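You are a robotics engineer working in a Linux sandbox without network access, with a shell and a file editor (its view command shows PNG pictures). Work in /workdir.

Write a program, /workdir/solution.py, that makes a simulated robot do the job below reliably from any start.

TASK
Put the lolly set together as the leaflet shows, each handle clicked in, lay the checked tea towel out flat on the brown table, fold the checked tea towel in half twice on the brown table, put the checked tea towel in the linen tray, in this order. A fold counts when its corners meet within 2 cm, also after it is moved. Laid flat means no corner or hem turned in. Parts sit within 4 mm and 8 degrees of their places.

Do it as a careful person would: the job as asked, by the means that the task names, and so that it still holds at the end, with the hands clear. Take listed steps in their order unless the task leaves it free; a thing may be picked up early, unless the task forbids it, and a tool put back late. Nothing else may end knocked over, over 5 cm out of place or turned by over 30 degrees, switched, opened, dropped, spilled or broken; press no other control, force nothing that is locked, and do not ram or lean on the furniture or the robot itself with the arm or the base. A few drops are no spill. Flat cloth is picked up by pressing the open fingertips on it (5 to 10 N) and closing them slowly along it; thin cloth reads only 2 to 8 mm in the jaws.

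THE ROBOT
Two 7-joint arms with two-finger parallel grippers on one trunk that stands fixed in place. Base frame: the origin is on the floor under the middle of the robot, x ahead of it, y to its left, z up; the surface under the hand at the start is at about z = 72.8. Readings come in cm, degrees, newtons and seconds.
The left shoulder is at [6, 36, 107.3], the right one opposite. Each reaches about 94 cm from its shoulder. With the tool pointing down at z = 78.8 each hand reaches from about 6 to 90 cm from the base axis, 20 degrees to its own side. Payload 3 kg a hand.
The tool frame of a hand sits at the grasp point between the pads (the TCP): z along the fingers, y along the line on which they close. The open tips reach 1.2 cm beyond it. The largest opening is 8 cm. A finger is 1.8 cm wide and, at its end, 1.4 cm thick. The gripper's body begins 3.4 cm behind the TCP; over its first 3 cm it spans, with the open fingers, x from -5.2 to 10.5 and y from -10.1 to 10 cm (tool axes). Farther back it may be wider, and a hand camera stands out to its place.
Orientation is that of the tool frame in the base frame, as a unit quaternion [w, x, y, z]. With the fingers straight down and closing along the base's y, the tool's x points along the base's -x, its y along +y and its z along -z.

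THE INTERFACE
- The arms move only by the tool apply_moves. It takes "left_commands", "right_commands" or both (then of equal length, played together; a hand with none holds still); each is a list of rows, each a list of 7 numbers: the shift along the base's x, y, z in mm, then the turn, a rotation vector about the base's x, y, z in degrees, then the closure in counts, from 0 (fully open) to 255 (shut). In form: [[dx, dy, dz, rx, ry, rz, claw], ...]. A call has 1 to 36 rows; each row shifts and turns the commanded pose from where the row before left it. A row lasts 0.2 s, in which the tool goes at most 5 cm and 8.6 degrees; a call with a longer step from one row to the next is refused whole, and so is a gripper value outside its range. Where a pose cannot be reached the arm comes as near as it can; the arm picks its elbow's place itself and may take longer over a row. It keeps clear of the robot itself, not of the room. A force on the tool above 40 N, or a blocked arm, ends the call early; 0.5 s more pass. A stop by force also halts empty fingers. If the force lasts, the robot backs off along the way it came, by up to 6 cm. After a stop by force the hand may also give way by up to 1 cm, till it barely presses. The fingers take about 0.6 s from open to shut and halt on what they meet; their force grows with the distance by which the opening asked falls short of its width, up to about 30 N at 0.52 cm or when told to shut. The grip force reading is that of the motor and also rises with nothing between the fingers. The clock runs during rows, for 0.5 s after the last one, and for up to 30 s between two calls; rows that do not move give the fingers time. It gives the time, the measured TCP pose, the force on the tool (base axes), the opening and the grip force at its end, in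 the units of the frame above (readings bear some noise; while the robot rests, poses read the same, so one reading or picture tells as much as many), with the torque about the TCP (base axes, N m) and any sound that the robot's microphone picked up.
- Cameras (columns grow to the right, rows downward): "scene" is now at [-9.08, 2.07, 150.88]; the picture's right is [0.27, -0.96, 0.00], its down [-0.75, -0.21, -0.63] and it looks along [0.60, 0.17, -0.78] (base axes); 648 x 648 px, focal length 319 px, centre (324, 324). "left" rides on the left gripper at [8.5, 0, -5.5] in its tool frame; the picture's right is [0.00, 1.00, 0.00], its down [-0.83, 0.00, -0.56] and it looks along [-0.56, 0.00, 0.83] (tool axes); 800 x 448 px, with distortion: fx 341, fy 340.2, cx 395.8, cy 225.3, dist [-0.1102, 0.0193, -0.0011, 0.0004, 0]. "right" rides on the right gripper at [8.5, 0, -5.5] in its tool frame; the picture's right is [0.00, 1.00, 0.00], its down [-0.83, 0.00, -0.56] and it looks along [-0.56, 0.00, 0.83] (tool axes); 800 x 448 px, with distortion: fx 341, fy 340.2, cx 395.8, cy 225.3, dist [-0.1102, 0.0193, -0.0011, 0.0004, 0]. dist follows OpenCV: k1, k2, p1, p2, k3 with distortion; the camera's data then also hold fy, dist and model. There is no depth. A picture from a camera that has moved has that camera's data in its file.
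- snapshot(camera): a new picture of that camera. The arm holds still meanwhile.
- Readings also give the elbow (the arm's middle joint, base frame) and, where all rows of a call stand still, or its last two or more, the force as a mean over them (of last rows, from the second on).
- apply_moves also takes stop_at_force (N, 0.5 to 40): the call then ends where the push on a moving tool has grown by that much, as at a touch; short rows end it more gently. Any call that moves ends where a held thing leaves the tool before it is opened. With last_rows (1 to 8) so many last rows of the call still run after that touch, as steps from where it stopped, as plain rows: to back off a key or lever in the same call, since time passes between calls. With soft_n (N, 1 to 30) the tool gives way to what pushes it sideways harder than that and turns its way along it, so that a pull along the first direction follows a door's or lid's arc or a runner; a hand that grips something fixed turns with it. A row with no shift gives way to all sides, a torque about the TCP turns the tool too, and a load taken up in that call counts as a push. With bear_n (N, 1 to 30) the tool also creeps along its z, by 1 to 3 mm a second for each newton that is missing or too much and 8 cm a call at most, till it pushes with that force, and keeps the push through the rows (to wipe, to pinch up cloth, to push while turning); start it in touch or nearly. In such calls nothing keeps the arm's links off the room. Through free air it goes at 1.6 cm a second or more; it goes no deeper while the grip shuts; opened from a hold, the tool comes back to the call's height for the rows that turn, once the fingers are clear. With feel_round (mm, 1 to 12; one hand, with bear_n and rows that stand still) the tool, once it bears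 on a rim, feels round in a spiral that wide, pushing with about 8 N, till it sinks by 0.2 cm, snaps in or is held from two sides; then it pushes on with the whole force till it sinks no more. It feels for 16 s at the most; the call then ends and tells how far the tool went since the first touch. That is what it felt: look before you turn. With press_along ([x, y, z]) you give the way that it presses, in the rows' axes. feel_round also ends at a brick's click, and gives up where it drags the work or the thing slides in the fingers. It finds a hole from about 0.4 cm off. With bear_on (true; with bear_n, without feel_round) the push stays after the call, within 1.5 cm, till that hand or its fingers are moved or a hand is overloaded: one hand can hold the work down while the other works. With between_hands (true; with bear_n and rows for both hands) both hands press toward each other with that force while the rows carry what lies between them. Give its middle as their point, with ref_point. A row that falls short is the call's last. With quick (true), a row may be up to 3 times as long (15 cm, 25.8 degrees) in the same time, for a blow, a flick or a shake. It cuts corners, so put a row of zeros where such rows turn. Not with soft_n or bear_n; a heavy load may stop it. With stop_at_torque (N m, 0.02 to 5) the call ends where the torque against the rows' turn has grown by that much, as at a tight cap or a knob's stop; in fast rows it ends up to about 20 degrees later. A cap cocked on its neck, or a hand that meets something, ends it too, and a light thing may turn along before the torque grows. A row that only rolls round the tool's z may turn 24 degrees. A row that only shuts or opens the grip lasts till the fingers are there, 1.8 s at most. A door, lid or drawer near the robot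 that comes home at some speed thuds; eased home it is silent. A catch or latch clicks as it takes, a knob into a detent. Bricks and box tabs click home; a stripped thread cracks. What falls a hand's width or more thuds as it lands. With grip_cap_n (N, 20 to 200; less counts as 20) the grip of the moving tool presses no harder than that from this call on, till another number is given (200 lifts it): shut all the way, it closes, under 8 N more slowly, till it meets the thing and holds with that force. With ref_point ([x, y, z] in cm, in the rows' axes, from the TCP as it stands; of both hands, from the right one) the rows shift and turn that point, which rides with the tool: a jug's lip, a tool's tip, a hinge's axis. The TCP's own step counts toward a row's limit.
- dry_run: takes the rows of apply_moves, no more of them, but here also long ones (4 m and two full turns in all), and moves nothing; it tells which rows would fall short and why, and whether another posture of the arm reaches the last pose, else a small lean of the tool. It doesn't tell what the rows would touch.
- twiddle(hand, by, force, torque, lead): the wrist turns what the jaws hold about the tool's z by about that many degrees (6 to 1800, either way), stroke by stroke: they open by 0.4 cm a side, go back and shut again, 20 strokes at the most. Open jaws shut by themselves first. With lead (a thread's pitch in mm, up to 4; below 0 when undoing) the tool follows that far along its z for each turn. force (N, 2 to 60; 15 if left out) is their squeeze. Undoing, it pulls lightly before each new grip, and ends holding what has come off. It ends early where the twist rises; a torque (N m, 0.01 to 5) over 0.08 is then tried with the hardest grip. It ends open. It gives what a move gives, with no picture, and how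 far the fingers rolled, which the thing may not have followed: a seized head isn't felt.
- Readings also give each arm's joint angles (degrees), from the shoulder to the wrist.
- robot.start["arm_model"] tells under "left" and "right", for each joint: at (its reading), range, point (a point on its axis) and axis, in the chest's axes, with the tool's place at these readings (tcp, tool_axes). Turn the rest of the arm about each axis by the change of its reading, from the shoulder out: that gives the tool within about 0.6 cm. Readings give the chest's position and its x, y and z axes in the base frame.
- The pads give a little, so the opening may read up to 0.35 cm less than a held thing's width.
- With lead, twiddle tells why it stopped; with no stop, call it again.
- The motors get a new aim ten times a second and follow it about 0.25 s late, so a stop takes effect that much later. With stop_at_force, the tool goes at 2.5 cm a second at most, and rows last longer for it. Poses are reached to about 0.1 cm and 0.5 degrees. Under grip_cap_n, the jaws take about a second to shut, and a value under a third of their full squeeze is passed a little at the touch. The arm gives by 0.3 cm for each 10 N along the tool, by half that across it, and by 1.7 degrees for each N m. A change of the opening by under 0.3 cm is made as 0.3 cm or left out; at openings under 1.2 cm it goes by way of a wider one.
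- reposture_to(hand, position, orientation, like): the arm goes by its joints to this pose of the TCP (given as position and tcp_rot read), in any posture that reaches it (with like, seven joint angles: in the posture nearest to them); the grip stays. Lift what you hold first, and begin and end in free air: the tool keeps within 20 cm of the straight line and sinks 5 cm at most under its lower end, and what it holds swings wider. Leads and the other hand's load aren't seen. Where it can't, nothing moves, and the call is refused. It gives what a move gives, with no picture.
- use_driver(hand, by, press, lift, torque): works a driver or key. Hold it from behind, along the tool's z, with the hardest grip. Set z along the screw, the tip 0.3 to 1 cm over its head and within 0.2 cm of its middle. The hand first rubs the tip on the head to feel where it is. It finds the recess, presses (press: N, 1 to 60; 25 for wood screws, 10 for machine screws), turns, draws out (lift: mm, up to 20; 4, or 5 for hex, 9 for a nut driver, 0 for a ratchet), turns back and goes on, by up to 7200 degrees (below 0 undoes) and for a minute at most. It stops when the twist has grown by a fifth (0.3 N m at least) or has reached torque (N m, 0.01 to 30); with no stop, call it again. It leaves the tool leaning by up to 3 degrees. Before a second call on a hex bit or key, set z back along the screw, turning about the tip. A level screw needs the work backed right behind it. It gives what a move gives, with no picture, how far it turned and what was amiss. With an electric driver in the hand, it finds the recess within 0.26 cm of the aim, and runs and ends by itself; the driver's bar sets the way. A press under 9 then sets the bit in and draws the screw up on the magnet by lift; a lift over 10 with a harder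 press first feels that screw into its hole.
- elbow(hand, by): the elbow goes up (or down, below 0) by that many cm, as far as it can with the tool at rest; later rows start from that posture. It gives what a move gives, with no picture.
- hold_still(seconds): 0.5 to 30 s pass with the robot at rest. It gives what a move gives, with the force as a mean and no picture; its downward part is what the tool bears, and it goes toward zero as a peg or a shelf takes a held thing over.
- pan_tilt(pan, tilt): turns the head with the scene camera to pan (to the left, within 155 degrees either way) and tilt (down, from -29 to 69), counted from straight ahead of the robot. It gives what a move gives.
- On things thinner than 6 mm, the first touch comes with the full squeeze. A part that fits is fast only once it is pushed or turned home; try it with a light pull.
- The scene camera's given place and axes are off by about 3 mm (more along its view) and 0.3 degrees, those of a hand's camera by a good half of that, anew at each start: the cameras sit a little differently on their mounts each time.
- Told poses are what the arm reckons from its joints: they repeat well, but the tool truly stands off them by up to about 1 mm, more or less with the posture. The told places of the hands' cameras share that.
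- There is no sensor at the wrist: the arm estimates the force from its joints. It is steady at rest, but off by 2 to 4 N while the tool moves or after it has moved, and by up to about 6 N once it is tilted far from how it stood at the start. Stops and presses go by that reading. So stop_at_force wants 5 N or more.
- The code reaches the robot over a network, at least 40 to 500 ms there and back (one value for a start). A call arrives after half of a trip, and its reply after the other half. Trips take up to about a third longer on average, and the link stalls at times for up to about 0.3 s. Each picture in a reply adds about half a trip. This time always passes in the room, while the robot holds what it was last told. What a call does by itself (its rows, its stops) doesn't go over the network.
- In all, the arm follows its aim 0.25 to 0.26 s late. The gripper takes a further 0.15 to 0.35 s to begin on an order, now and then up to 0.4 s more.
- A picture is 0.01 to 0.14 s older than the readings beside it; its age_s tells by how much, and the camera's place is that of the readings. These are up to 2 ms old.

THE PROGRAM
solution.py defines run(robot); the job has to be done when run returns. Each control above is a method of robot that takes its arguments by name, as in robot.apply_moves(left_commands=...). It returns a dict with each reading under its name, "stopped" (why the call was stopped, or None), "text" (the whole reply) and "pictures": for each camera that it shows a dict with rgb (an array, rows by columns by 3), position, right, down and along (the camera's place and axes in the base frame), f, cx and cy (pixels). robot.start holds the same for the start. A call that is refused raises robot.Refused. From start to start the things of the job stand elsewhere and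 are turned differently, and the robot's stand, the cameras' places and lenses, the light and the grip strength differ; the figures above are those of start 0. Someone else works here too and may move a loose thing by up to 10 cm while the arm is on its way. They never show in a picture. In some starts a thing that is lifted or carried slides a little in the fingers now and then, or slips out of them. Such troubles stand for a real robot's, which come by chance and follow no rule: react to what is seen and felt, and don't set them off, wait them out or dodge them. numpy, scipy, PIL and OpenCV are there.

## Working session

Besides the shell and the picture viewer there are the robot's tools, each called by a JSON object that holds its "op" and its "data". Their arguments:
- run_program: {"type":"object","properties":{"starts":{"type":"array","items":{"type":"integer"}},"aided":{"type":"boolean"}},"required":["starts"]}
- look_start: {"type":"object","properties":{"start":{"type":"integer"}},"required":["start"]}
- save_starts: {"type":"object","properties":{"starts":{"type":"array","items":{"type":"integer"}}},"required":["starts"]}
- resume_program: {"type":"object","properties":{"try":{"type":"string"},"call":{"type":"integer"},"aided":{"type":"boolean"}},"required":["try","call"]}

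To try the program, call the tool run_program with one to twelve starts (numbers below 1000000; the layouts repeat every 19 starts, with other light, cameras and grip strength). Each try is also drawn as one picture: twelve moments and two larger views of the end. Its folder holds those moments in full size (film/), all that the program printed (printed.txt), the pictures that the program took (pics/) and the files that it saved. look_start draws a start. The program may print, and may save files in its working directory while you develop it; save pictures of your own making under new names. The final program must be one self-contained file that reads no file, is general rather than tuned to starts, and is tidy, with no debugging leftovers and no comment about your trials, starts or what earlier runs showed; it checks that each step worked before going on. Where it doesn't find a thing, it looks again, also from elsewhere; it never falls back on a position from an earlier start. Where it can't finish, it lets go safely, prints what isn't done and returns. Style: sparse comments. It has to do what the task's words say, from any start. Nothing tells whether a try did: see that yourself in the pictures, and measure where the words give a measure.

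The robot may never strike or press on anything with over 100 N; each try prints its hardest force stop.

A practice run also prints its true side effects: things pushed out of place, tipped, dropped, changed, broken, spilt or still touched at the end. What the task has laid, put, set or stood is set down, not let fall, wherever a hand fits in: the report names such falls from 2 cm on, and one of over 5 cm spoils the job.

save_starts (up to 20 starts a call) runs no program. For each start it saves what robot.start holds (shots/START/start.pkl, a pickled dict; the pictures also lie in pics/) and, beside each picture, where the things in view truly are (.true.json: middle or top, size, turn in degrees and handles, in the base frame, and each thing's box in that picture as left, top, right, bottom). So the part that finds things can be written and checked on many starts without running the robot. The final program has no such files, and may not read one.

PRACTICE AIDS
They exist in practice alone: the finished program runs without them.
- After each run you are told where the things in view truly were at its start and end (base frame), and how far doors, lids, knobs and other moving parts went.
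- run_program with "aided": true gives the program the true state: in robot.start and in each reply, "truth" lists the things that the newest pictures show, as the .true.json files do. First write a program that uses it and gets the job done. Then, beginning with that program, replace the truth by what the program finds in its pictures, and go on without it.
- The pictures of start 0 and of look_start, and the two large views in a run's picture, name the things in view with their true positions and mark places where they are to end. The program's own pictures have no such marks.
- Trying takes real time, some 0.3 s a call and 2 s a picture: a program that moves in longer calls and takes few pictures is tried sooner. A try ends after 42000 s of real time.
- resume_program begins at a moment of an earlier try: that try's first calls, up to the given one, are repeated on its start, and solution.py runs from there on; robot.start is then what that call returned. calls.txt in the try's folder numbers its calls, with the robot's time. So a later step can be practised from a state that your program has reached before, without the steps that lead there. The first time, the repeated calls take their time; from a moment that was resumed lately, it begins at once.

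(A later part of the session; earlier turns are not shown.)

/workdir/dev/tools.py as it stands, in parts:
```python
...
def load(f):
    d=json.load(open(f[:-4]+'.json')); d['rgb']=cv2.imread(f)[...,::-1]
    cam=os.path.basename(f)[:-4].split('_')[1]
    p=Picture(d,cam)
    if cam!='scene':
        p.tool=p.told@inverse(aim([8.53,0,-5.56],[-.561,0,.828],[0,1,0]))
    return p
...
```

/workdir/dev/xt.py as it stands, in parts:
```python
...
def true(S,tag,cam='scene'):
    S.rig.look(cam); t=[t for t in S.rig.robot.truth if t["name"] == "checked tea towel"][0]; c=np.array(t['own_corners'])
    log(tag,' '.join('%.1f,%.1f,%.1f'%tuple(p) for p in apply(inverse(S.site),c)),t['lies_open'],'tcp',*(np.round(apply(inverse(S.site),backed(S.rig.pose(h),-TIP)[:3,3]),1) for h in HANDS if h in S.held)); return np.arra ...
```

```bash
cd /workdir; cat src/00_core.py src/05_rig.py
```

```text
"""Assembles the lolly set, then spreads the tea towel, folds it twice and lays it in the tray.

Lengths are in cm and angles in degrees; poses are 4x4 matrices in the base frame.
"""
import itertools

import cv2
import numpy as np
from scipy import ndimage, optimize
from scipy.spatial import ConvexHull, cKDTree
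from scipy.spatial.transform import Rotation

HANDS = ("left", "right")
OTHER = {"left": "right", "right": "left"}
SIDE = {"left": 1.0, "right": -1.0}
X, Y, Z = np.eye(3)
OPEN = 8.0
TIP = 1.2
ARM_RADIUS = 7.0


class Failure(Exception):
    """A step did not work."""


# ---------------------------------------------------------------- geometry

def unit(v):
    v = np.asarray(v, float)
    return v / np.maximum(np.linalg.norm(v, axis=-1, keepdims=True), 1e-12)


def norm(v):
    return np.linalg.norm(v, axis=-1)


def heading(degrees):
    return np.array([np.cos(np.radians(degrees)), np.sin(np.radians(degrees)), 0.0])


def bearing(v):
    return float(np.degrees(np.arctan2(v[1], v[0])))


def wrap(degrees, period=360.0):
    return (degrees + period / 2) % period - period / 2


def angle_between(a, b):
    return float(np.degrees(np.arccos(np.clip(unit(a) @ unit(b), -1, 1))))


def at_height(p, z):
    return np.array([p[0], p[1], z], float)


def rot(axis, degrees):
    return cv2.Rodrigues(unit(axis) * np.radians(degrees))[0]


def rotvec(R):
    return Rotation.from_matrix(R).as_rotvec(degrees=True)


def frame(p=(0, 0, 0), R=None):
    T = np.eye(4)
    T[:3, 3] = p
    if R is not None:
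        T[:3, :3] = R
    return T


def inverse(T):
    return frame(-T[:3, :3].T @ T[:3, 3], T[:3, :3].T)


def apply(T, points):
    return np.asarray(points, float) @ T[:3, :3].T + T[:3, 3]


def shifted(T, by):
    return frame(T[:3, 3] + by, T[:3, :3])


def backed(T, by):
    return shifted(T, -by * T[:3, 2])


def twist(v):
    """Small motion from three shifts and a rotation vector."""
    return frame(v[:3], cv2.Rodrigues(np.radians(np.asarray(v[3:6], float)))[0])


def aim(p, along, x_side):
    """Frame at p whose z points along `along`, with its x toward `x_side`."""
    z = unit(along)
    y = unit(np.cross(z, x_side))
    return frame(p, np.column_stack([np.cross(y, z), y, z]))


def down(p, yaw=0.0, lean=0.0):
    """Tool pointing down with its camera at the back of `yaw`; `lean` swings the tips forward."""
    ahead = heading(yaw)
    c, s = np.cos(np.radians(lean)), np.sin(np.radians(lean))
    return aim(p, s * ahead - c * Z, -c * ahead - s * Z)


def gap(A, B):
    return float(norm(A[:3, 3] - B[:3, 3])), float(norm(rotvec(A[:3, :3] @ B[:3, :3].T)))


def blend(A, B, share):
    turn = rotvec(B[:3, :3] @ A[:3, :3].T) * share
    return frame(A[:3, 3] + share * (B[:3, 3] - A[:3, 3]), cv2.Rodrigues(np.radians(turn))[0] @ A[:3, :3])


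# ---------------------------------------------------------------- pictures

class Picture:
    def __init__(self, data, camera):
        self.rgb = np.ascontiguousarray(data["rgb"])
        self.camera, self.tool, self.opening = camera, None, OPEN
        self.told = aim(data["position"], data["along"], data["right"])
        self.pose = self.told
        self.focal = np.array([data["f"], data.get("fy", data["f"])], float)
        self.centre = np.array([data["cx"], data["cy"]], float) - 0.5
        self.dist = np.array(data.get("dist", np.zeros(5)), float)
        self.height, self.width = self.rgb.shape[:2]
        self.cache = {}

    @property
    def eye(self):
        return self.pose[:3, 3]

    def _distort(self, n):
        k1, k2, p1, p2, _ = self.dist
        x, y = n[..., 0], n[..., 1]
        r2 = np.minimum(x * x + y * y, 4.0)
        gain = 1 + k1 * r2 + k2 * r2 * r2
        return np.stack([x * gain + 2 * p1 * x * y + p2 * (r2 + 2 * x * x),
                         y * gain + p1 * (r2 + 2 * y * y) + 2 * p2 * x * y], -1)

    def depth(self, points):
        return (np.asarray(points, float) - self.eye) @ self.pose[:3, 2]

    def project(self, points):
        local = (np.asarray(points, float) - self.eye) @ self.pose[:3, :3]
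        flat = np.clip(local[..., :2] / np.maximum(local[..., 2:], 1e-3), -12, 12)
        return self._distort(flat) * self.focal + self.centre

    def rays(self, pixels):
        seen = (np.asarray(pixels, float) - self.centre) / self.focal
        n = seen.copy()
        for _ in range(12 if self.dist.any() else 0):
            n += seen - self._distort(n)
        return unit(np.concatenate([n, np.ones_like(n[..., :1])], -1) @ self.pose[:3, :3].T)

    def on_plane(self, pixels, point, normal=Z):
        rays = self.rays(pixels)
        return self.eye + rays * (((point - self.eye) @ normal) / (rays @ normal))[..., None]

    def on_level(self, pixels, z):
        return self.on_plane(pixels, z * Z)

    def inside(self, pixels, margin=0):
        u, v = pixels[..., 0], pixels[..., 1]
        return (u >= margin) & (v >= margin) & (u <= self.width - 1 - margin) & (v <= self.height - 1 - margin)


def sample(image, pixels, mode=cv2.INTER_LINEAR):
    pixels = np.asarray(pixels, np.float32)
    grid = pixels if pixels.ndim == 3 else pixels.reshape(1, -1, 2)
    return cv2.remap(image, grid, None, mode).reshape(pixels.shape[:-1] + image.shape[2:])


def triangulate(eyes, rays):
    """The point nearest to all rays, and its greatest distance from one."""
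    across = [np.eye(3) - np.outer(r, r) for r in rays]
    point = np.linalg.lstsq(sum(across), sum(a @ e for a, e in zip(across, eyes)), rcond=None)[0]
    return point, max(norm(a @ (point - e)) for a, e in zip(across, eyes))


# ---------------------------------------------------------------- arms

class Arm:
    """Kinematics of one arm, for choosing poses and postures that it reaches with ease."""

    def __init__(self, start, hand):
        model = start["arm_model"][hand]
        chest = frame(start["chest position"], np.array(start["chest axes"]).T)
        self.zero = np.array(model["at"], float)
        self.low, self.high = np.array(model["range"], float).T
        self.points = apply(chest, model["point"])
        self.axes = unit(np.array(model["axis"]) @ chest[:3, :3].T)
        self.tool = read_pose(start, hand)
        self.shoulder = self.points[0]
        self.rest = self.zero * [0, 0, 0, 1, 0, 1, 0]
        self.skews = np.array([np.cross(np.eye(3), a) for a in self.axes])

    def forward(self, joints):
        turns = np.radians(np.atleast_2d(joints) - self.zero)
        R, p = np.tile(np.eye(3), (len(turns), 1, 1)), np.zeros((len(turns), 3))
        points, axes = [], []
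        for turn, point, axis, K in zip(turns.T[..., None, None], self.points, self.axes, self.skews):
            points.append(R @ point + p)
            axes.append(R @ axis)
            R = R @ (np.eye(3) + np.sin(turn) * K + (1 - np.cos(turn)) * (K @ K))
            p = points[-1] - R @ point
        return R @ self.tool[:3, 3] + p, R @ self.tool[:3, :3], np.stack(points, 1), np.stack(axes, 1)

    def tool_at(self, joints):
        p, R, _, _ = self.forward(joints)
        return frame(p[0], R[0])

    def balls(self, joints):
        """Centres of balls of ARM_RADIUS that cover the arm down to the wrist."""
        _, tool, points, axes = self.forward(joints)
        shoulder, elbow, wrist, flange = (points[:, k] for k in (1, 3, 5, 6))
        lines = ((shoulder, elbow, 4), (elbow, wrist, 6), (wrist - 3 * axes[:, 5], wrist + 3 * axes[:, 5], 2),
                 (flange - 12 * tool[..., 2], flange - 8 * tool[..., 2], 2))
        return np.concatenate([np.linspace(a, b, n, axis=1) for a, b, n in lines], 1)

    def span(self, points):
        return norm((points - self.shoulder)[..., :2])

    def roll_room(self, joints):
        return min(joints[6] - self.low[6], self.high[6] - joints[6])

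    def path(self, first, last, start, goal, shares):
        """Poses from `start` to `goal` while the joints turn evenly from `first` to `last`."""
        poses = [frame(p, R) for p, R in zip(*self.forward(first + shares[:, None] * (last - first))[:2])]
        errors = inverse(poses[0]) @ start, inverse(poses[-1]) @ goal
        return [pose @ blend(*errors, share) for pose, share in zip(poses, shares)]

    def solve(self, poses, seed=None, rounds=40):
        """Joint angles for each pose and their distance from the limits (below 0: out of reach)."""
        poses = np.asarray(poses).reshape(-1, 4, 4)
        if seed is None:
            q = np.tile(self.rest, (len(poses), 1))
            out = poses[:, :3, 3] - self.shoulder
            q[:, 0] = np.degrees(np.arctan2(out[:, 1], out[:, 0])) * np.sign(self.axes[0, 2])
            _, R, _, axes = self.forward(q)
            quat = Rotation.from_matrix(poses[:, :3, :3] @ R.transpose(0, 2, 1)).as_quat()
            roll = 2 * np.degrees(np.arctan2((quat[:, :3] * axes[:, 6]).sum(1), quat[:, 3]))
            middle = (self.low[6] + self.high[6]) / 2
            q[:, 6] = middle + wrap(roll - middle)
        else:
            q = np.broadcast_to(seed, (len(poses), 7)).astype(float)
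        for k in range(rounds + 1):
            p, R, points, axes = self.forward(q)
            turn = Rotation.from_matrix(poses[:, :3, :3] @ R.transpose(0, 2, 1)).as_rotvec()
            error = np.hstack([(poses[:, :3, 3] - p) / 40, turn])
            if k == rounds:
                break
            J = np.concatenate([np.cross(axes, p[:, None] - points) / 40, axes], 2).transpose(0, 2, 1)
            ease = (self.rest - q) * [0, 0, 0.3, 0, 0.03, 0, 0]
            ease += 0.5 * (np.maximum(self.low + 25 - q, 0) - np.maximum(q - self.high + 25, 0))
            ease = np.radians(ease)[..., None] * (k < rounds - 6)
            step = ease + J.transpose(0, 2, 1) @ np.linalg.solve(
                J @ J.transpose(0, 2, 1) + 0.002 * np.eye(6), error[..., None] - J @ ease)
            step = np.degrees(step[..., 0])
            q = np.clip(q + step / np.maximum(np.abs(step).max(1, keepdims=True) / 20, 1), self.low, self.high)
        slack = np.minimum(q - self.low, self.high - q)
        slack[:, 3] = np.minimum(slack[:, 3], q[:, 3] - 30)
        return q, np.where(norm(error) < 0.004, slack.min(1), -1.0 - 100 * norm(error))


def read_pose(reply, hand):
    w, x, y, z = reply[hand + "_tcp_rot"]
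    return frame(reply[hand + "_position"], Rotation.from_quat([x, y, z, w]).as_matrix())


class Rig:
    """The robot, driven by absolute poses."""

    def __init__(self, robot):
        self.robot = robot
        self.state = robot.start
        self.arms = {h: Arm(robot.start, h) for h in HANDS}
        self.asked = {h: OPEN for h in HANDS}
        self.mounts = {h: inverse(self.pose(h)) @ self.shoot(h).told for h in HANDS}
        self.mount_errors = {h: np.eye(4) for h in HANDS}

    def pose(self, hand):
        return read_pose(self.state, hand)

    def place(self, hand):
        return np.array(self.state[hand + "_position"], float)

    def opening(self, hand):
        return float(self.state[hand + "_gripper_width"])

    def force(self, hand):
        return np.array(self.state[hand + "_wrist_force"], float)

    def heard(self, *sounds):
        return any(line.startswith("heard") and sound in line for line in self.state["text"].splitlines() for sound in sounds)

    def joints(self, hand):
        return np.array(self.state[hand + "_joint angles"], float)

    def shoot(self, camera):
        return Picture(self.robot.snapshot(camera=camera)["pictures"][camera], camera)

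    def look(self, camera):
        picture = self.shoot(camera)
        if camera in HANDS:
            picture.tool, picture.opening = picture.told @ inverse(self.mounts[camera]), self.opening(camera)
            picture.pose = picture.told @ self.mount_errors[camera]
        return picture

    def row(self, hand, shift=(0, 0, 0), turn=(0, 0, 0)):
        claw = float(np.clip(255 * (1 - self.asked[hand] / OPEN), 0, 255))
        return [*(10.0 * float(s) for s in shift), *map(float, turn), claw]

    def send(self, rows, **options):
        self.state = self.robot.apply_moves(**{h + "_commands": r for h, r in rows.items()}, **options)
        return self.state["stopped"]

    def play(self, tracks, **options):
        """Runs through one pose a row for each hand; returns why it stopped early, or None."""
        count = len(next(iter(tracks.values())))
        for first in range(0, count, 36):
            rows = {}
            for hand, track in tracks.items():
                now, rows[hand] = self.pose(hand), []
                for goal in track[first:first + 36]:
                    shift, turn = goal[:3, 3] - now[:3, 3], rotvec(goal[:3, :3] @ now[:3, :3].T)
                    share = 1 / max(1, norm(shift) / 4.95, norm(turn) / 8.55)
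                    rows[hand].append(self.row(hand, shift * share, turn * share))
                    now = blend(now, goal, share)
            stopped = self.send(rows, **options)
            if stopped:
                return stopped
        return None

    def move_both(self, goals, speed=4.0, turn=8.0, settle=1, smooth=1, **options):
        """Straight moves through each hand's list of poses, in step with each other, averaged over `smooth` rows."""
        ways = {h: [self.pose(h)] + (g if isinstance(g, list) else [g]) for h, g in goals.items()}
        tracks = {h: [] for h in ways}
        for leg in range(len(next(iter(ways.values()))) - 1):
            spans = np.array([gap(way[leg], way[leg + 1]) for way in ways.values()])
            count = max(1, int(np.ceil((spans / [speed, turn]).max())))
            for hand, way in ways.items():
                tracks[hand] += [blend(way[leg], way[leg + 1], (k + 1) / count) for k in range(count)]
        for hand, way in ways.items():
            track = np.array(way[:1] * (smooth - 1) + tracks[hand] + way[-1:] * (settle + smooth - 1))
            tracks[hand] = [frame(track[k - smooth:k, :3, 3].mean(0), track[k - 1, :3, :3]) for k in range(smooth, len(track) + 1)]
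        return self.play(tracks, **options)

    def move(self, hand, goal, **options):
        return self.move_both({hand: goal}, **options)

    def probe(self, hand, goal, speed, force):
        """Moves toward the goal until something stops the hand twice at one place; tells whether it did."""
        for _ in range(6):
            before = self.place(hand)
            if not self.move(hand, goal, speed=speed, stop_at_force=force):
                return False
            if norm(self.place(hand) - before) < 0.15:
                break
            speed = min(speed, 0.16)
        return True

    def swing(self, ways, speed):
        """Follows each hand's poses, slowly where it sinks near the table, and ends in the posture of its last joints."""
        steps = np.array([[(*gap(a, b), (a[2, 3] - b[2, 3]) * (b[2, 3] < TABLE_HEIGHT + 16)) for a, b in zip(poses, poses[1:])]
                          for poses, _ in ways.values()])
        rows = np.concatenate([[0], np.cumsum((steps / [speed, 8.2, 1.5]).max((0, 2)) + 1e-6)])
        marks = np.interp(np.linspace(0, rows[-1], int(rows[-1]) + 2)[1:-1], rows, np.arange(len(rows)))
        stopped = self.play({h: [blend(*poses[int(m):int(m) + 2], m % 1) for m in marks] + [poses[-1]] * 2
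                             for h, (poses, _) in ways.items()})
        for hand, (poses, joints) in ways.items():
            drift = np.diff(self.arms[hand].balls([self.joints(hand), joints[-1]]), axis=0)[0]
            if not stopped and (norm(drift).max() > 9 or not self.is_at(hand, poses[-1])):
                if self.place(hand)[2] > TABLE_HEIGHT + 20:
                    self.reposture(hand, poses[-1], joints[-1])
                elif drift[3, 2] > 1:
                    self.state = self.robot.elbow(hand=hand, by=float(drift[3, 2]))
                    log("  elbow", hand, drift[3], np.diff(self.arms[hand].balls([self.joints(hand), joints[-1]]), axis=0)[0][3], gap(self.pose(hand), poses[-1]))  #D
        return stopped

    def is_at(self, hand, goal, within=0.5):
        shift, turn = gap(self.pose(hand), goal)
        return shift < within and turn < 6 * within

    def reposture(self, hand, goal, joints):
        x, y, z, w = Rotation.from_matrix(goal[:3, :3]).as_quat().tolist()
        try:
            self.state = self.robot.reposture_to(hand=hand, position=goal[:3, 3].tolist(),
                                                 orientation=[w, x, y, z], like=joints.tolist())
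        except self.robot.Refused:
            if not self.is_at(hand, goal):
                raise Failure(f"the {hand} arm finds no way to its goal") from None

    def grip(self, hands, width, wait=1, **options):
        hands = [hands] if isinstance(hands, str) else list(hands)
        for hand in hands:
            self.asked[hand] = width
        self.send({h: [self.row(h)] * (1 + wait) for h in hands}, **options)
        return self.opening(hands[0])

    def rest(self, seconds=0.5):
        self.state = self.robot.hold_still(seconds=seconds)

    def turn_head(self, pan, tilt):
        self.state = self.robot.pan_tilt(pan=float(pan), tilt=float(tilt))
```

```bash
cd /workdir; cat src/30_cloth.py src/18_room.py src/90_run.py src/01_dev.py src/95_dev.py
```

```text
# ---------------------------------------------------------------- seeing the towel

class Corner:
    def __init__(self, tip, inward, angle):
        self.tip, self.inward, self.angle = tip, inward, angle


class Outline:
    """The towel's rim as a picture shows it on the table, anticlockwise in even steps."""

    STEP = 0.25

    def __init__(self, room, picture, height=0.2):
        self.plan = plan = Plan(room.table.pose, (-1, 66), (-62, 62), 0.2)
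        points = plan.points + height * Z
        pixels = picture.project(points)
        seen = picture.inside(pixels, 2) & (picture.depth(points) > 0)
        seen &= sample(room.hidden(picture).astype(np.uint8), pixels, cv2.INTER_NEAREST) == 0
        stripes = sample(colour_map(picture, "check"), pixels)
        cloth = morph(seen & (np.maximum(sample(colour_map(picture, "cloth"), pixels), stripes) > 0.5), cv2.MORPH_OPEN, 1)
        self.mask = ndimage.binary_fill_holes(largest(cloth, stripes + 0.01))
        self.area = float(self.mask.sum() * plan.cell ** 2)
        if self.area < 15 or stripes[self.mask].mean() < 0.02:
            raise Failure("the towel is not to be seen")
        self.shade = np.log(sample(picture.rgb[..., 0], pixels) + 8.0, dtype=np.float32)
        self.middle = plan.points[self.mask].mean(0)
        rim = cv2.findContours(self.mask.astype(np.uint8), cv2.RETR_EXTERNAL, cv2.CHAIN_APPROX_NONE)[0][0][::-1, 0]
        rim = ndimage.gaussian_filter1d(rim.astype(float), 1.0, axis=0, mode="wrap")
        way = np.concatenate([[0], np.cumsum(norm(np.diff(rim, axis=0)))]) * plan.cell
        rim = np.column_stack([np.interp(np.arange(0, way[-1], self.STEP), way, c) for c in rim.T])
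        self.points = plan.place(rim)
        self.sure = sample(ndimage.binary_erosion(seen, iterations=3).astype(np.uint8), rim, cv2.INTER_NEAREST) > 0

    def covers(self, points):
        return sample(self.mask.astype(np.uint8), self.plan.cells(points), cv2.INTER_NEAREST) > 0

    def corners(self, blunt=130):
        """The tips of the rim, with the way into the cloth and the angle between the edges."""
        reach = int(5 / self.STEP)
        ahead, behind = (unit(sum(np.roll(self.points, -side * k, 0) - self.points for k in range(2, reach, 2)))
                         for side in (1, -1))
        angles = np.degrees(np.arctan2(np.cross(ahead, behind)[:, 2], (ahead * behind).sum(1))) % 360
        tips = (angles == ndimage.minimum_filter1d(angles, reach, mode="wrap")) & (angles < blunt)
        tips &= ndimage.minimum_filter1d(self.sure, reach + 1, mode="wrap")
        return [Corner(self.points[k], rot(Z, angles[k] / 2) @ ahead[k], angles[k]) for k in np.flatnonzero(tips)]

    def weave(self, spot, radius):
        """The direction of the stripes round a spot, as a bearing between -45 and 45."""
        near = (norm(self.plan.points - spot) < radius) & morph(self.mask, cv2.MORPH_ERODE, 4)
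        rows, columns = (ndimage.gaussian_filter(self.shade, 1.3, order)[near] for order in ((1, 0), (0, 1)))
        slopes = columns + 1j * rows
        return wrap(np.degrees(np.angle((slopes ** 4 / (np.abs(slopes) ** 2 + 1e-9)).sum())) / 4 + bearing(self.plan.origin[:3, 0]), 90)

    def sheet(self):
        """Frame and size of the least rectangle round the towel, and how far the rim stays behind it at the most."""
        middle, turn, length, width = rectangle(self.points)
        pose = frame(middle, rot(Z, wrap(turn - 90, 180)))
        corners = apply(pose, np.sign(CORNERS) * [width / 2, length / 2, 0])
        sides = np.linspace(corners, np.roll(corners, -1, 0), 40, axis=1)
        return pose, length, width, cKDTree(self.points).query(sides)[0]

    def corner_like(self, tip, inward, within):
        """The corner that best matches the expected one."""
        near = [c for c in self.corners(150) if norm(c.tip - tip) < within and angle_between(c.inward, inward) < 75]
        if not near:
            raise Failure("a corner of the towel is not where it should be")
        return min(near, key=lambda c: (c.tip - tip) @ inward + 0.5 * norm(c.tip - tip) + max(c.angle - 95, 0) / 15)

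    def span(self, corner, depth):
        """Middle and width of the cloth across a corner, as far in as fingers at that depth reach."""
        across, steps = np.cross(Z, corner.inward), np.arange(-4, 4.01, 0.2)
        lines = corner.tip + np.linspace(0, depth + 0.9, 8)[:, None, None] * corner.inward + steps[:, None] * across
        covered = np.append(steps[self.covers(lines).any(0)], 0.0)
        return corner.tip + depth * corner.inward + across * (covered.min() + covered.max()) / 2, np.ptp(covered)


class Room:
    """What stands where, and moves of the arms that keep clear of it."""

    def __init__(self, rig):
        self.rig = rig
        self.table = self.tray = self.leaflet = self.stand = self.block = None
        self.loose, self.seated, self.carried = [], {}, {}
        self.heap, self.felt = np.zeros((0, 3)), False

    @property
    def z(self):
        return TABLE_HEIGHT if self.table is None else self.table.pose[2, 3]

    def things(self, but=None):
        fixed = [self.tray, self.leaflet, self.stand, self.block]
        return [t for t in fixed + self.loose + list(self.seated.values()) if t is not None and t is not but]

    def obstacles(self, but=None):
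        return np.vstack([np.zeros((1, 3))] + [t.skin for t in self.things(but)])

    def hand_room(self, parts, points):
        return min(clearance(parts, points), *(p.lowest - self.z for p in parts))

    def arm_room(self, hand, joints, points):
        balls = self.rig.arms[hand].balls(joints)[0]
        high = points[points[:, 2] > balls[:, 2].min() - ARM_RADIUS - 4]
        return norm(balls[:, None] - high).min(initial=balls[:, 2].min() - self.z) - ARM_RADIUS

    def room_between(self, joints):
        """Distance from each arm to the other arm and hand."""
        balls = {h: self.rig.arms[h].balls(joints[h])[0] for h in HANDS}
        room = norm(balls["left"][:, None] - balls["right"]).min() - 2 * ARM_RADIUS
        for hand in HANDS:
            body = Thing(GRIPPER, self.rig.arms[hand].tool_at(joints[hand]))
            room = min(room, body.distance(balls[OTHER[hand]]).min() - ARM_RADIUS)
        return room

    def solids(self, hand, tool):
        parts = hand_parts(tool, self.rig.asked[hand])
        if hand in self.carried:
            shape, hold = self.carried[hand]
            parts.append(Thing(shape, tool @ inverse(hold)))
        return parts

    def raised(self, pose, level):
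        return shifted(pose, max(0.0, self.z + level - pose[2, 3]) * Z)

    def ways(self, hand, start, goal):
        """Ways from one pose with its joints to another, which rise over what stands between.

        The tool turns as evenly turning joints would turn it. With a part in the hand, the ways that
        keep it low and far from the table's rim come first.
        """
        arm, relief, shares = self.rig.arms[hand], self.relief(), np.linspace(0, 1, 41)
        poses = np.array(arm.path(start[1], goal[1], start[0], goal[0], shares))
        solids = self.solids(hand, np.eye(4))
        cloud = np.unique(skin_of(solids).round(), axis=0) @ poses[:, :3, :3].transpose(0, 2, 1)
        tracks, (a, b), found = [poses[:, :3, 3]], poses[[0, -1], :3, 3], []
        if hand in self.carried:
            for bulge, (early, late) in itertools.product((0, 7, -7, 14, -14, 21, -21), ((0, 1), (0, 0.5), (0.5, 1))):
                s = ramp(shares, early, late)[:, None]
                tracks.append(a + s * (b - a) + bulge * np.sin(np.pi * s) * unit(np.cross(b - a, Z)))
        for track, spare in itertools.product(tracks, (0, 8, 18)):
            points = track[:, None] + cloud
            lift = (self.z + relief(points) - points[..., 2]).max(1) + spare + 1.5 * (hand not in self.carried) * np.sin(np.pi * shares)
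            lift = ndimage.maximum_filter1d(np.maximum(lift, 0), 3)
            track = track + (lift - 50 * np.abs(shares[:, None] - shares)).max(1, keepdims=True) * Z
            load = track + poses[:, :3, :3] @ solids[-1].middle
            risk = load[:, 2] + (0.7 * np.maximum(18 - self.rim_distance(load), 0) if hand in self.carried else 0)
            found.append((risk.max() + risk.mean() + 0.04 * norm(np.diff(load, axis=0)).sum() + 0.1 * spare, track))
        steps = np.clip(np.arange(-4, len(shares) + 4), 0, len(shares) - 1)
        for _, track in sorted(found, key=lambda way: way[0]):
            way = poses[steps]
            way[:, :3, 3] = np.vstack([np.linspace(a, track[0], 5)[:-1], track, np.linspace(track[-1], b, 5)[1:]])
            joints, slack = arm.solve(way, start[1] + shares[steps, None] * (goal[1] - start[1]), 12)
            if slack.min() >= 0:
                yield way, joints

    def mutual_room(self, now, ways):
        room = 3.0
        for k in range(1, len(next(iter(ways.values()))[0]), 2):
            tools, joints = ({h: ways[h][part][k] if h in ways else now[h][part] for h in HANDS} for part in (0, 1))
            room = min(room, self.room_between(joints))
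            if gap(*tools.values())[0] < 40:
                room = clearance(self.solids("left", tools["left"]), skin_of(self.solids("right", tools["right"])), room)
        return room

    def route(self, now, goals):
        """The first ways to the goals on which the arms have room, and that room."""
        points, chosen, least = self.obstacles(), {}, np.inf
        for hand in sorted(goals, key=lambda h: h not in self.carried):
            best = -np.inf, None
            for way in itertools.islice(self.ways(hand, now[hand], goals[hand]), 30):
                rooms = np.array([self.arm_room(hand, joints, points) for joints in way[1]])
                room = min(rooms[:7].min() + max(1.0, 1.5 - rooms[0]), rooms[7:-6].min(), rooms[-6:].min() + 1.0)
                if room > best[0] and len(chosen) + 1 == len(goals):
                    room = min(room, self.mutual_room(now, {**chosen, hand: way}))
                if room > best[0] + 0.2:
                    best = room, way
                if room > 1.2:
                    break
            if best[1] is None:
                return best
            least, chosen[hand] = min(least, best[0]), best[1]
        return least, chosen

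    def travel(self, goals, seeds=None):
        """Takes the hands to their goals, one after the other if need be."""
        rig, best, stops = self.rig, (-np.inf, []), {}
        for hand, goal in goals.items():
            (joints,), (slack,) = rig.arms[hand].solve(goal, (seeds or {}).get(hand))
            if slack < 0:
                raise Failure(f"a goal is out of the {hand} arm's reach")
            if not rig.is_at(hand, goal, 0.2):
                stops[hand] = goal, joints
        homes = {h: (self.home(h), rig.arms[h].solve(self.home(h))[0][0]) for h in stops if h not in self.carried}
        orders = [[stops] if stops else []]
        if len(stops) == 2:
            orders += [[{a: stops[a]}, {b: stops[b]}] for a, b in OTHER.items()]
            orders += [[{b: homes[b]}, {a: stops[a]}, {b: stops[b]}] for a, b in OTHER.items() if b in homes]
        elif homes:
            orders.append([homes, stops])
        for posture, order in itertools.product((rig.joints, lambda h: rig.arms[h].solve(rig.pose(h))[0][0]), orders):
            now, legs, room = {h: (rig.pose(h), posture(h)) for h in HANDS}, [], np.inf
            for leg in order:
                free, ways = self.route(now, leg)
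                now, legs, room = {**now, **leg}, legs + [ways], min(room, free)
            if room > best[0] + 0.3:
                best = room, legs
            if room > 1.0:
                break
        log("travel", list(goals), round(best[0], 1), [list(w) for w in best[1]]) if best[0] < 1.2 or len(best[1]) > 1 else 0  #D
        if best[0] < 0.3:
            raise Failure("there is no clear way for the arms")
        for ways in best[1]:
            [log("    high", h, *(round(f([self.solids(h, t)[-1].middle[2] - self.z for t in ways[h][0]]), 1) for f in (np.mean, np.max))) for h in ways if h in self.carried]  #D
            self.check(rig.swing(ways, 2.5 if set(ways) & set(self.carried) else 4.6), {h: way[0][-1] for h, way in ways.items()})

    def go(self, goals, **options):
        if not all(self.rig.is_at(h, goal, 0.05) for h, goal in goals.items()):
            stopped = self.rig.move_both(goals, **options)
            if not stopped and not all(self.rig.is_at(h, goal, 0.3) for h, goal in goals.items()):
                stopped = self.rig.move_both(goals)
            self.check(stopped, goals)

    def check(self, stopped, goals):
        if stopped:
            raise Failure(f"a move was stopped: {stopped}")
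        if not all(self.rig.is_at(h, goal, 0.6) for h, goal in goals.items()):
            log(self.rig.state["text"])  #D
            raise Failure("a hand did not get to its goal")

    def home(self, hand):
        return down([42, 50 * SIDE[hand], self.z + 48], 0, 20)

    def park(self, hands=HANDS):
        self.travel({h: self.home(h) for h in hands})

    def vantage(self, hand, target, distance, yaw, lean=-12):
        """The reachable pose nearest to the wished one from which a hand's camera looks at the target."""
        poses, costs = [], []
        for turn, tilt, scale in itertools.product((0, 20, -20, 45, -45), (0, 12, -12, 24, -24, 40), (1, 0.8, 1.2)):
            tool = down((0, 0, 0), yaw + turn, lean + tilt)
            camera = tool @ self.rig.mounts[hand]
            poses.append(shifted(tool, target - scale * distance * camera[:3, 2] - camera[:3, 3]))
            costs.append(abs(turn) + abs(tilt) + 60 * abs(scale - 1))
        joints, slack = self.rig.arms[hand].solve(poses)
        points = self.obstacles()
        for k in np.argsort(costs + 2 * np.maximum(22 - slack, 0)):
            if slack[k] > 3 and min(self.hand_room(hand_parts(poses[k], OPEN), points),
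                                    self.arm_room(hand, joints[k], points)) > 2.5:
                return poses[k]
        return None

    def look_at(self, hand, target, distance, yaws, lean=-12):
        pictures = []
        for yaw in yaws:
            pose = self.vantage(hand, target, distance, yaw, lean)
            if pose is not None:
                self.travel({hand: pose})
                pictures.append(self.rig.look(hand))
        return pictures

    def ease(self, hand, wished, joints):
        """The pose, with its joints, that keeps the fingertips at the wished place and turns the tool as little as it must."""
        arm, point = self.rig.arms[hand], wished[:3, 3]
        hinge = np.cross(point - arm.shoulder, Z)
        turns = np.array(list(itertools.product((0, 12, 25, 40, 55, 70, -15, -30, -45), (0, 25, -25, 55, -55, 95, -95, 140, -140))))
        poses = [backed(frame(point, rot(hinge, tilt) @ rot(Z, spin) @ wished[:3, :3]), TIP) for tilt, spin in turns]
        poses = [shifted(p, max(0.0, point[2] - min(f.lowest for f in fingers(p, 1.0))) * Z) for p in poses]
        found, slack = arm.solve(poses, joints)
        costs = np.abs(turns) @ [1, 1.2] + 2 * np.maximum(16 - slack, 0) + np.maximum(np.abs(found - joints).max(1) - 110, 0)
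        points = self.obstacles()
        for k in np.argsort(costs):
            if slack[k] > 3 and min(clearance(hand_parts(poses[k], 1.0), points), self.arm_room(hand, found[k], points)) > 0.3:
                return poses[k], found[k]
        raise Failure(f"a place is out of the {hand} arm's reach")

    def hidden(self, picture):
        """Pixels in which the robot or a thing hides the table."""
        rig, things = self.rig, hiders(picture, self.things(self.tray))
        arms = np.zeros((picture.height, picture.width), np.uint8)
        for hand in set(HANDS) - {picture.camera}:
            things += hand_parts(rig.pose(hand), rig.opening(hand))
            for ball in rig.arms[hand].balls(rig.joints(hand))[0]:
                Thing(BALL, frame(ball)).draw(picture, arms)
        return shadow(picture, things, 3) | (arms > 0)

    def towel_site(self, but=()):
        """The best place for the open towel, its long side across, and the room round it."""
        sites = np.array([frame((x, y, 0), rot(Z, turn)) for turn, x, y in
                          itertools.product(range(-9, 10, 3), np.arange(19, 27, 0.5), range(-8, 22))])
        corners = np.array([apply(site, CORNERS) for site in sites])
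        points = apply(inverse(self.table.pose), np.vstack([t.skin for t in self.things() if t not in but]))
        points = points[points[:, 2] < 2]
        free = np.array([(np.abs(apply(inverse(site), points)) - CORNERS[0])[:, :2].max(1).min() for site in sites])
        reach = np.max([self.rig.arms[h].span(apply(self.table.pose, corners[:, k])) for k, h in enumerate(HANDS)], 0)
        lacks = np.maximum([5 - free, 4.5 - corners[..., 0].min(1), (reach - 82) / 2], 0)
        k = np.argmin((lacks ** 2).sum(0) + 0.1 * reach)
        return self.table.pose @ sites[k], free[k]

    def calibrate_cameras(self):
        pictures = {h: [] for h in HANDS}
        for width in (5.0, 1.5):
            self.rig.grip(HANDS, width)
            for hand in HANDS:
                pictures[hand].append(self.rig.look(hand))
        for hand in HANDS:
            error, share = calibrate_mount(pictures[hand])
            log("mount", error[:3, 3], share)  #D
            if share > 0.4:
                self.rig.mount_errors[hand] = error

    def find_furniture(self):
        for pan, tilt in ((0, 45), (15, 40), (-15, 50)):
            self.rig.turn_head(pan, tilt)
            picture = self.rig.look("scene")
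            self.table = self.table or find_table(picture, self.z)
            if self.table:
                self.tray = self.tray or find_tray(picture, self.table)
                self.leaflet = self.leaflet or find_leaflet(picture, self.table)
                self.heap = find_heap(picture, self.table)
            if self.tray and self.leaflet:
                return
        if self.table is None:
            raise Failure("the table was not found")

    def feel_table(self, pictures):
        """Finds the table's height by a touch where the pictures show it bare."""
        plan, rig = Plan(self.table.pose, (0, 48), (-63, 10), 0.5), self.rig
        bare = np.max([plan.lay(p, colour_map(p, "brown")) for p in pictures], 0) > 0.5
        bare &= np.max([plan.lay(p, colour_map(p, c)) for p in pictures for c in ("orange", "green", "blue")], 0) < 0.5
        taken = plan.points[morph(~bare, cv2.MORPH_OPEN, 1)]
        spots, rim, free = self.free_spots((40, 68), (-60, 10))
        free = np.min([free, cKDTree(taken).query(spots)[0], 2 * rim], 0)
        tools = [down(spots[k] + TIP * Z, yaw) for k in np.argsort(-free)[:12] for yaw in (0, 30, -30, 60, -60, 90)]
        points, rig.asked["right"] = np.vstack([self.obstacles(), taken + 6 * Z]), 1.5
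        touch = max((tool for tool, slack in zip(tools, rig.arms["right"].solve([shifted(t, 16 * Z) for t in tools])[1])
                     if slack > 8), key=lambda tool: clearance(hand_parts(tool, 1.5), points), default=tools[0])
        self.travel({"right": shifted(touch, 16 * Z)})
        rig.move("right", shifted(touch, 2.5 * Z), speed=0.5, stop_at_force=8)
        if not rig.probe("right", shifted(touch, -2.5 * Z), 0.2, 6) or not rig.is_at("right", touch, 2.4):
            raise Failure("the table is not where it was seen")
        rise, self.felt = (rig.place("right")[2] - touch[2, 3]) * Z, True
        for thing in [self.table] + self.things():
            thing.pose = shifted(thing.pose, rise)
        self.go({"right": shifted(touch, 16 * Z)})

    def rim_distance(self, points):
        local = apply(inverse(self.table.pose), points)
        return np.min([local[:, 0], 70 - local[:, 0], 64 - np.abs(local[:, 1])], 0)

    def free_spots(self, xs, ys):
        """Places on the table and the distance of each from its rim and from the nearest thing."""
        spots = Plan(frame(self.z * Z), xs, ys, 2.0).points.reshape(-1, 3)
        taken = cKDTree(np.vstack([self.obstacles(), self.heap])[:, :2])
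        return spots, self.rim_distance(spots), taken.query(spots[:, :2])[0]

    def relief(self):
        """A function that tells how high over the table a hand has to keep at given points."""
        plan = Plan(frame(), (0, 140), (-130, 130), 1.0)
        heights = np.full(plan.points.shape[:2], 2.0, np.float32)
        points = np.vstack([self.obstacles() + 2 * Z, self.heap + 1.5 * Z])
        columns, rows = np.clip(plan.cells(points).round().astype(int), 0, (139, 259)).T
        np.maximum.at(heights, (rows, columns), points[:, 2] - self.z)
        heights = cv2.dilate(heights, disc(2))
        return lambda places: sample(heights, plan.cells(places), cv2.INTER_NEAREST)


def run(robot):
    robot = Spy(robot)  #D
    room = Room(Rig(robot))
    room.go({h: shifted(room.rig.pose(h), [-4, 0, 10]) for h in HANDS})
    room.park()
    room.calibrate_cameras()
    room.find_furniture()
    try:
        Assembly(room).run()
    except Failure as trouble:
        print("Not done:", trouble)
    room.park()
    dump(room, f'room{CALLS[0]}.pkl')  #D
import time, pickle  #D
np.set_printoptions(precision=2, suppress=True, linewidth=220)  #D
T0, CALLS, LOGFILE = time.time(), [0, 0.0], [None]  #D
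def log(*a):  #D
    print(f"[{CALLS[0]} {CALLS[1]:.0f}s {time.time() - T0:.0f}r]", *(np.round(x, 2) if isinstance(x, float) or isinstance(x, tuple) and all(isinstance(y, float) for y in x) else x for x in a), file=LOGFILE[0], flush=True)  #D
PICS = [0]  #D
def note(kind, **k):  #D
    pickle.dump(dict(k, kind=kind, pic=PICS[0], call=CALLS[0]), open("notes.pkl", "ab"))  #D
def extra(rig):  #D
    return " | ".join(l for l in rig.state["text"].split("\n") if not l.startswith(("left_", "right_", "chest", "head", "clock")) and "joints allow" not in l)  #D
class Spy:  #D
    def __init__(self, robot):  #D
        self.robot, self.start, self.Refused, self.truth = robot, robot.start, robot.Refused, []  #D
        LOGFILE[0] = open("log.txt", "w")  #D
    def __getattr__(self, name):  #D
        def call(**k):  #D
            CALLS[0] += 1  #D
            r = getattr(self.robot, name)(**k)  #D
            CALLS[1] = r.get("clock", CALLS[1]) or CALLS[1]  #D
            if name == "snapshot":  #D
                PICS[0] += 1  #D
                self.truth = r.get("truth") or []  #D
            return r  #D
        return call  #D
def dump(room, name, **more):  #D
    t = lambda x: None if x is None else (x.shape.name, x.pose)  #D
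    pickle.dump(dict({k: t(getattr(room, k)) for k in ("table", "tray", "leaflet", "stand", "block")}, loose=[t(x) for x in room.loose], seated={k: t(x) for k, x in room.seated.items()}, heap=room.heap, errors=room.rig.mount_errors, mounts=room.rig.mounts, start={k: v for k, v in room.rig.robot.start.items() if k not in ('pictures', 'text', 'truth')}, **more), open(name, "wb"))  #D
def tell(rig, text, camera=None):  #D
    camera and rig.look(camera)  #D
    t = [t for t in rig.robot.truth if t["name"] == "checked tea towel"]  #D
    log(text, *(("| true", " ".join("%.1f,%.1f,%.1f" % tuple(c) for c in t[0]["own_corners"]), t[0]["lies_open"]) if t else ()))  #D
    return np.array(t[0]["own_corners"]) if t else None  #D


_run = run  #D
def run(robot):  #D
    import traceback  #D
    try: _run(robot)  #D
    except Exception as e: log(traceback.format_exc()); print("EXC", repr(e)[:80])  #D
```

```bash
cd /workdir; cat dev/xt.py; echo ------; cat dev/x9.py; echo -----; cat dev/x8.py; echo ----; cat dev/l.sh; cat dev/z.py; cat src/12_models.py
```

```text
def show(rig,tag,hs=HANDS):
    for h in ([hs] if isinstance(hs,str) else hs): log(tag,h,rig.place(h),rig.force(h),rig.opening(h),rig.state[h+'_finger_force'])
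    if extra(rig): log('     ',extra(rig))
def run(robot):
    import traceback
    room=restore(robot)
    try: experiment(room,room.rig)
    except Exception as e: log(*[l.strip()[:150] for l in traceback.format_exc().splitlines() if "File" in l or not l.startswith(" ")][-4:]); print('EXC',repr(e)[:80])
def true(S,tag,cam='scene'):
    S.rig.look(cam); t=[t for t in S.rig.robot.truth if t["name"] == "checked tea towel"][0]; c=np.array(t['own_corners'])
    log(tag,' '.join('%.1f,%.1f,%.1f'%tuple(p) for p in apply(inverse(S.site),c)),t['lies_open'],'tcp',*(np.round(apply(inverse(S.site),backed(S.rig.pose(h),-TIP)[:3,3]),1) for h in HANDS if h in S.held)); return np.array([at_height(p,S.room.z) for p in c])
------
def experiment(room,rig):
    S=Spreading(room); f=S.way(1,0); l=S.way(0,1); c=true(S,'fold 1')
    h='right'; inset,w=7.,5.; P=c[3]+inset*f+(w/2-.5)*l; S.pinch(h,P,f,w); rig.look(h); A=c[3]+inset*f
    S.carry({h:[(A+10*l+8*Z,f)]},speed=1.5); true(S,'lift'); rig.look(h)
    S.carry({h:[(A+26*l+22*Z,f)]},speed=1.5); true(S,'hang'); rig.look(h)
    S.carry({h:[(A+39*l+10*Z,f)]},speed=1.5); true(S,'over'); rig.look(h)
    S.carry({h:[(A+46*l+4*Z,f)]},speed=1.5); true(S,'down'); rig.look(h)
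    S.release([h]); true(S,'released',h); room.park(); true(S,'fold 2')
-----
def experiment(room,rig):
    S=Spreading(room); h='left'; inward=S.way(0,-1); S.held[h]=180.0*(rig.pose(h)[:3,0]@inward>0)
    foot=S.at(-3,-12)
    S.carry({h:[(at_height(rig.place(h),room.z+36),inward),(foot+64*Z,inward)]}); log(rig.pose(h)[:3])
    for k in range(16):
        tell(rig,f'{CALLS[1]}','scene'); k>9 and rig.rest(0.5)
----
#!/bin/bash
# log and montage of the latest try
cd /workdir; r=$(ls runs | tail -1); date +%T; cut -c1-${2:-230} runs/$r/log.txt | grep -v "stops so far"; cd dev; python3 hm.py 5 $r:${1:-2}:99
# z.py cols size run:n[,n..][:x,y,w,h] ...   crops of pictures
from tools import *
ims=[]; W=int(sys.argv[2])
for a in sys.argv[3:]:
    r,ns,b=(a+':').split(':')[:3]
    for n in ns.split(','):
        p=load(glob.glob(rundir(r+'*')+f'/pics/{int(n):03d}_*.png')[0])
        if b or p.camera!='scene':
            box=[int(v) for v in b.split(',')] if b else (200,100,400,320); im=View(p,box,W/box[2]).im
        else: im=around(p,[58,12,73],220,176,W/220).im
        cv2.putText(im,n,(4,14),0,.45,(0,255,255)); ims.append(im)
tile(ims,int(sys.argv[1]))
def rounded(wx, wy, cut, *heights):
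    return Hull([(i * (wx / 2 - a), j * (wy / 2 - cut + a), z)
                 for i in (-1, 1) for j in (-1, 1) for a in (0, cut) for z in heights])


# The parts have z up as they sit in the finished set, and x across their thin side.
MOULD = Shape("mould", "pale",
              [taper((0, 1.4, 3.1), (1.6, 2.0, 4.0), (6.4, 2.0, 4.0)), taper((6.4, 2.7, 4.7), (7.2, 2.7, 4.7))],
              [rot(Y, 180), rot(Y, 86), rot(X, 86), np.eye(3)])
HANDLE = Shape("handle", "orange",
               [taper((0, 0.28, 0.5), (0.4, 0.28, 1.0), (4.4, 0.28, 1.0)),
                taper((4.38, 1.15, 3.1), (4.68, 1.45, 3.4), (5.1, 1.45, 3.4)),
                taper((5.1, 2.66, 4.64), (5.38, 2.66, 4.64)), rounded(0.86, 2.18, 0.18, 5.38, 8.5)],
               [rot(Y, 106), rot(Y, 77), rot(X, 111), rot(X, 68)])
FUNNEL = Shape("funnel", "green",
               [turned((0, 0.78), (0.4, 1.1), (2.5, 1.1)), turned((2.45, 1.65), (4.42, 4.32), (5.4, 4.32))],
               [rot(Y, 180), rot(Y, 69), rot(Y, 90)])
STAND = Shape("stand", "blue", [box((-8.2, -3.6, 0), (8.2, 3.6, 4.2)), box((-1.4, 3.6, 0), (1.4, 6.8, 4.2))], grain=0.9)
BLOCK = Shape("block", "wood", [taper((0, 16.4, 5.2), (3.0, 16.4, 5.2))], grain=0.9)
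TRAY = Shape("tray", "wood", [rounded(31.0, 23.0, 1.0, 0, 3.5)], grain=1.5)
LEAFLET = Shape("leaflet", "pale", [taper((0, 19.3, 42.0), (26.5, 0.3, 42.0))], grain=2.0)
TABLE = Shape("table", "brown", [box((0, -64, -3), (70, 64, 0))], grain=30.0)
LONG, SHORT = 52.0, 35.0
DIAGONAL = float(np.hypot(LONG, SHORT))
CORNERS = np.array([(1, 1, 0), (1, -1, 0), (-1, -1, 0), (-1, 1, 0)]) * [SHORT / 2, LONG / 2, 0]
SHEET = Shape("towel", "cloth", [taper((0, SHORT, LONG), (2, SHORT, LONG))], grain=2.0)
TABLE_HEIGHT = 72.8
TRAY_FLOOR = 0.6
JAW_ROOM = 0.7

SEATS = ([(MOULD, frame((x, 0, 0.8))) for x in (-5.6, 0, 5.6)]
         + [(HANDLE, frame((x, 0, 2.95))) for x in (-5.6, 0, 5.6)]
         + [(FUNNEL, frame((0, 5.4, 1.65)))])
DEPTHS = {MOULD: 3.4, HANDLE: 5.05, FUNNEL: 2.55}

PAD = Shape("pad", "black", [Hull([(s * x, y, z) for s in (-1, 1) for y in (0.0, 1.02)
                                   for x, z in ((0.8, -0.56), (0.8, 0.95), (0.7, 1.14), (0.52, 1.22))])])
FINGER = Shape("finger", "pale",
               [box((-0.88, 0, -0.58), (0.88, 1.42, TIP)),
                Hull([(s * x, y, z) for s in (-1, 1) for x, y, z in (
                    (0.9, 0.9, -0.5), (0.9, 1.6, -0.5), (1.05, 2.65, -2.5), (1.05, 1.5, -4.0), (1.05, 2.65, -4.0))])])
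GRIPPER = Shape("gripper", "pale",
                [taper((-3.4, 3.9, 20.0), (-5.0, 4.2, 20.5), (-10.0, 4.8, 20.2)),
                 box((-5.2, -1.8, -7.6), (-2.0, 1.8, -4.5)),
                 Hull([(x, y, z) for y in (-1.1, 1.1) for x, z in ((7.6, -6.1), (9.35, -4.9), (10.6, -6.7), (8.8, -7.9))]),
                 Hull([(x, y, z + dz) for y in (-0.5, 0.5) for dz in (-0.6, 0.6) for x, z in ((2, -8.8), (8.5, -6.7))]),
                 rounded(9.2, 9.2, 2.7, -10.0, -28.0)], grain=1.0)
BALL = Shape("ball", "pale", [turned(*((ARM_RADIUS * np.sin(a), 2.1 * ARM_RADIUS * np.cos(a)) for a in (-1.2, -0.4, 0.4, 1.2)))],
             grain=9.0)


def fingers(tool, opening, shape=FINGER):
    return [Thing(shape, tool @ frame(R=rot(Z, turn)) @ frame(opening / 2 * Y)) for turn in (0, 180)]


def hand_parts(tool, opening):
    return fingers(tool, opening) + [Thing(GRIPPER, tool)]


def clearance(parts, points, enough=3.0):
    """Distance between solids and a cloud of points, up to `enough`."""
    for part in parts:
        local = apply(inverse(part.pose), points)
        for hull in part.shape.hulls:
            reach = max(enough, 0.0)
            near = ((local > hull.corners.min(0) - reach) & (local < hull.corners.max(0) + reach)).all(1)
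            if near.any():
                enough = min(enough, float(hull.distance(local[near]).min()))
    return enough


def skin_of(things):
    return np.vstack([t.skin for t in things])
```

```bash
cd /workdir; ls runs | tail -15; r=$(ls runs | tail -1); cat runs/$r/log.txt | cut -c1-250; ls runs/$r runs/$r/pics | head -50; python3 - <<'E'
import json,glob
f=sorted(glob.glob('/workdir/shots/13/pics/*scene.true.json'))[0]
d=json.load(open(f))
for t in (d if isinstance(d,list) else d.get('things',d)):
    if 'towel' in t['name'] or 'tray' in t['name']: print(t)
E
```

```text
030_start14
030_start15
030_start16
030_start3
030_start5
031_start13
032_start13
033_start13
034_start5
035_start13
036_start13
037_start13
038_start13
039_start13
040_start13
[4 878s 3r] fold 1 -13.3,26.6,0.2 -11.7,26.1,0.2 -14.1,-23.1,-0.0 -13.4,-24.6,-0.0 0.52 tcp
[10 906s 56r] pinch right [ 55.85 -11.28  73.14] 5.0 touch 0.18 lean 0 0.34 7.7
[13 909s 68r] lift -13.4,25.0,0.1 -11.7,24.5,0.2 -11.2,-17.8,9.9 -9.5,-18.8,7.2 0.41 tcp [ -6.3 -14.5   8. ]
[16 915s 83r] hang -13.4,25.0,0.1 -11.7,24.5,0.2 -11.3,-1.7,24.1 -9.1,-3.0,21.4 0.27 tcp [-6.5  1.5 22. ]
[19 920s 97r] over -13.4,25.0,0.1 -11.7,24.5,0.2 -11.3,11.0,11.9 -9.3,10.0,9.2 0.25 tcp [-6.4 14.4 10. ]
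[22 923s 111r] down -13.4,25.0,0.1 -11.7,24.5,0.2 -12.2,18.2,5.2 -10.5,17.9,2.0 0.24 tcp [-6.4 21.5  4.4]
[26 927s 117r] released -13.5,25.1,-0.0 -11.7,24.9,0.1 -12.9,19.1,2.5 -11.1,17.0,0.6 0.24 tcp
[28 933s 121r] fold 2 -13.5,25.1,-0.0 -11.7,24.9,0.1 -12.9,19.1,2.5 -11.1,17.0,0.6 0.24 tcp
runs/040_start13:
calls.txt
film
film.png
log.txt
pics
printed.txt
room0.pkl
solution.py

runs/040_start13/pics:
462_scene.json
462_scene.png
463_scene.json
463_scene.png
464_left.json
464_left.png
466_scene.json
466_scene.png
473_right.json
473_right.png
475_scene.json
475_scene.png
476_right.json
476_right.png
478_scene.json
478_scene.png
479_right.json
479_right.png
481_scene.json
481_scene.png
482_right.json
482_right.png
484_scene.json
484_scene.png
485_right.json
485_right.png
488_right.json
488_right.png
490_scene.json
490_scene.png
{'name': 'checked tea towel', 'centre': [65.1, 17.1, 75.1], 'corners': [[80.4, 27.3, 73.4], [68.1, 32.5, 76.5], [53.9, 8.3, 73.7], [64.3, 4.2, 74.3]], 'top_z': 80.5, 'own_corners': [[56.9, 12.7, 73.1], [64.3, 4.2, 74.3], [75.3, 28.1, 73.1], [60.7, 28.8, 73.2]], 'lies_open': 0.25, 'box': [270, 276, 353, 340]}
{'name': 'tray', 'top': [60.6, 60.0, 73.6], 'size': [21.8, 29.8], 'yaw': -95.0}
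```

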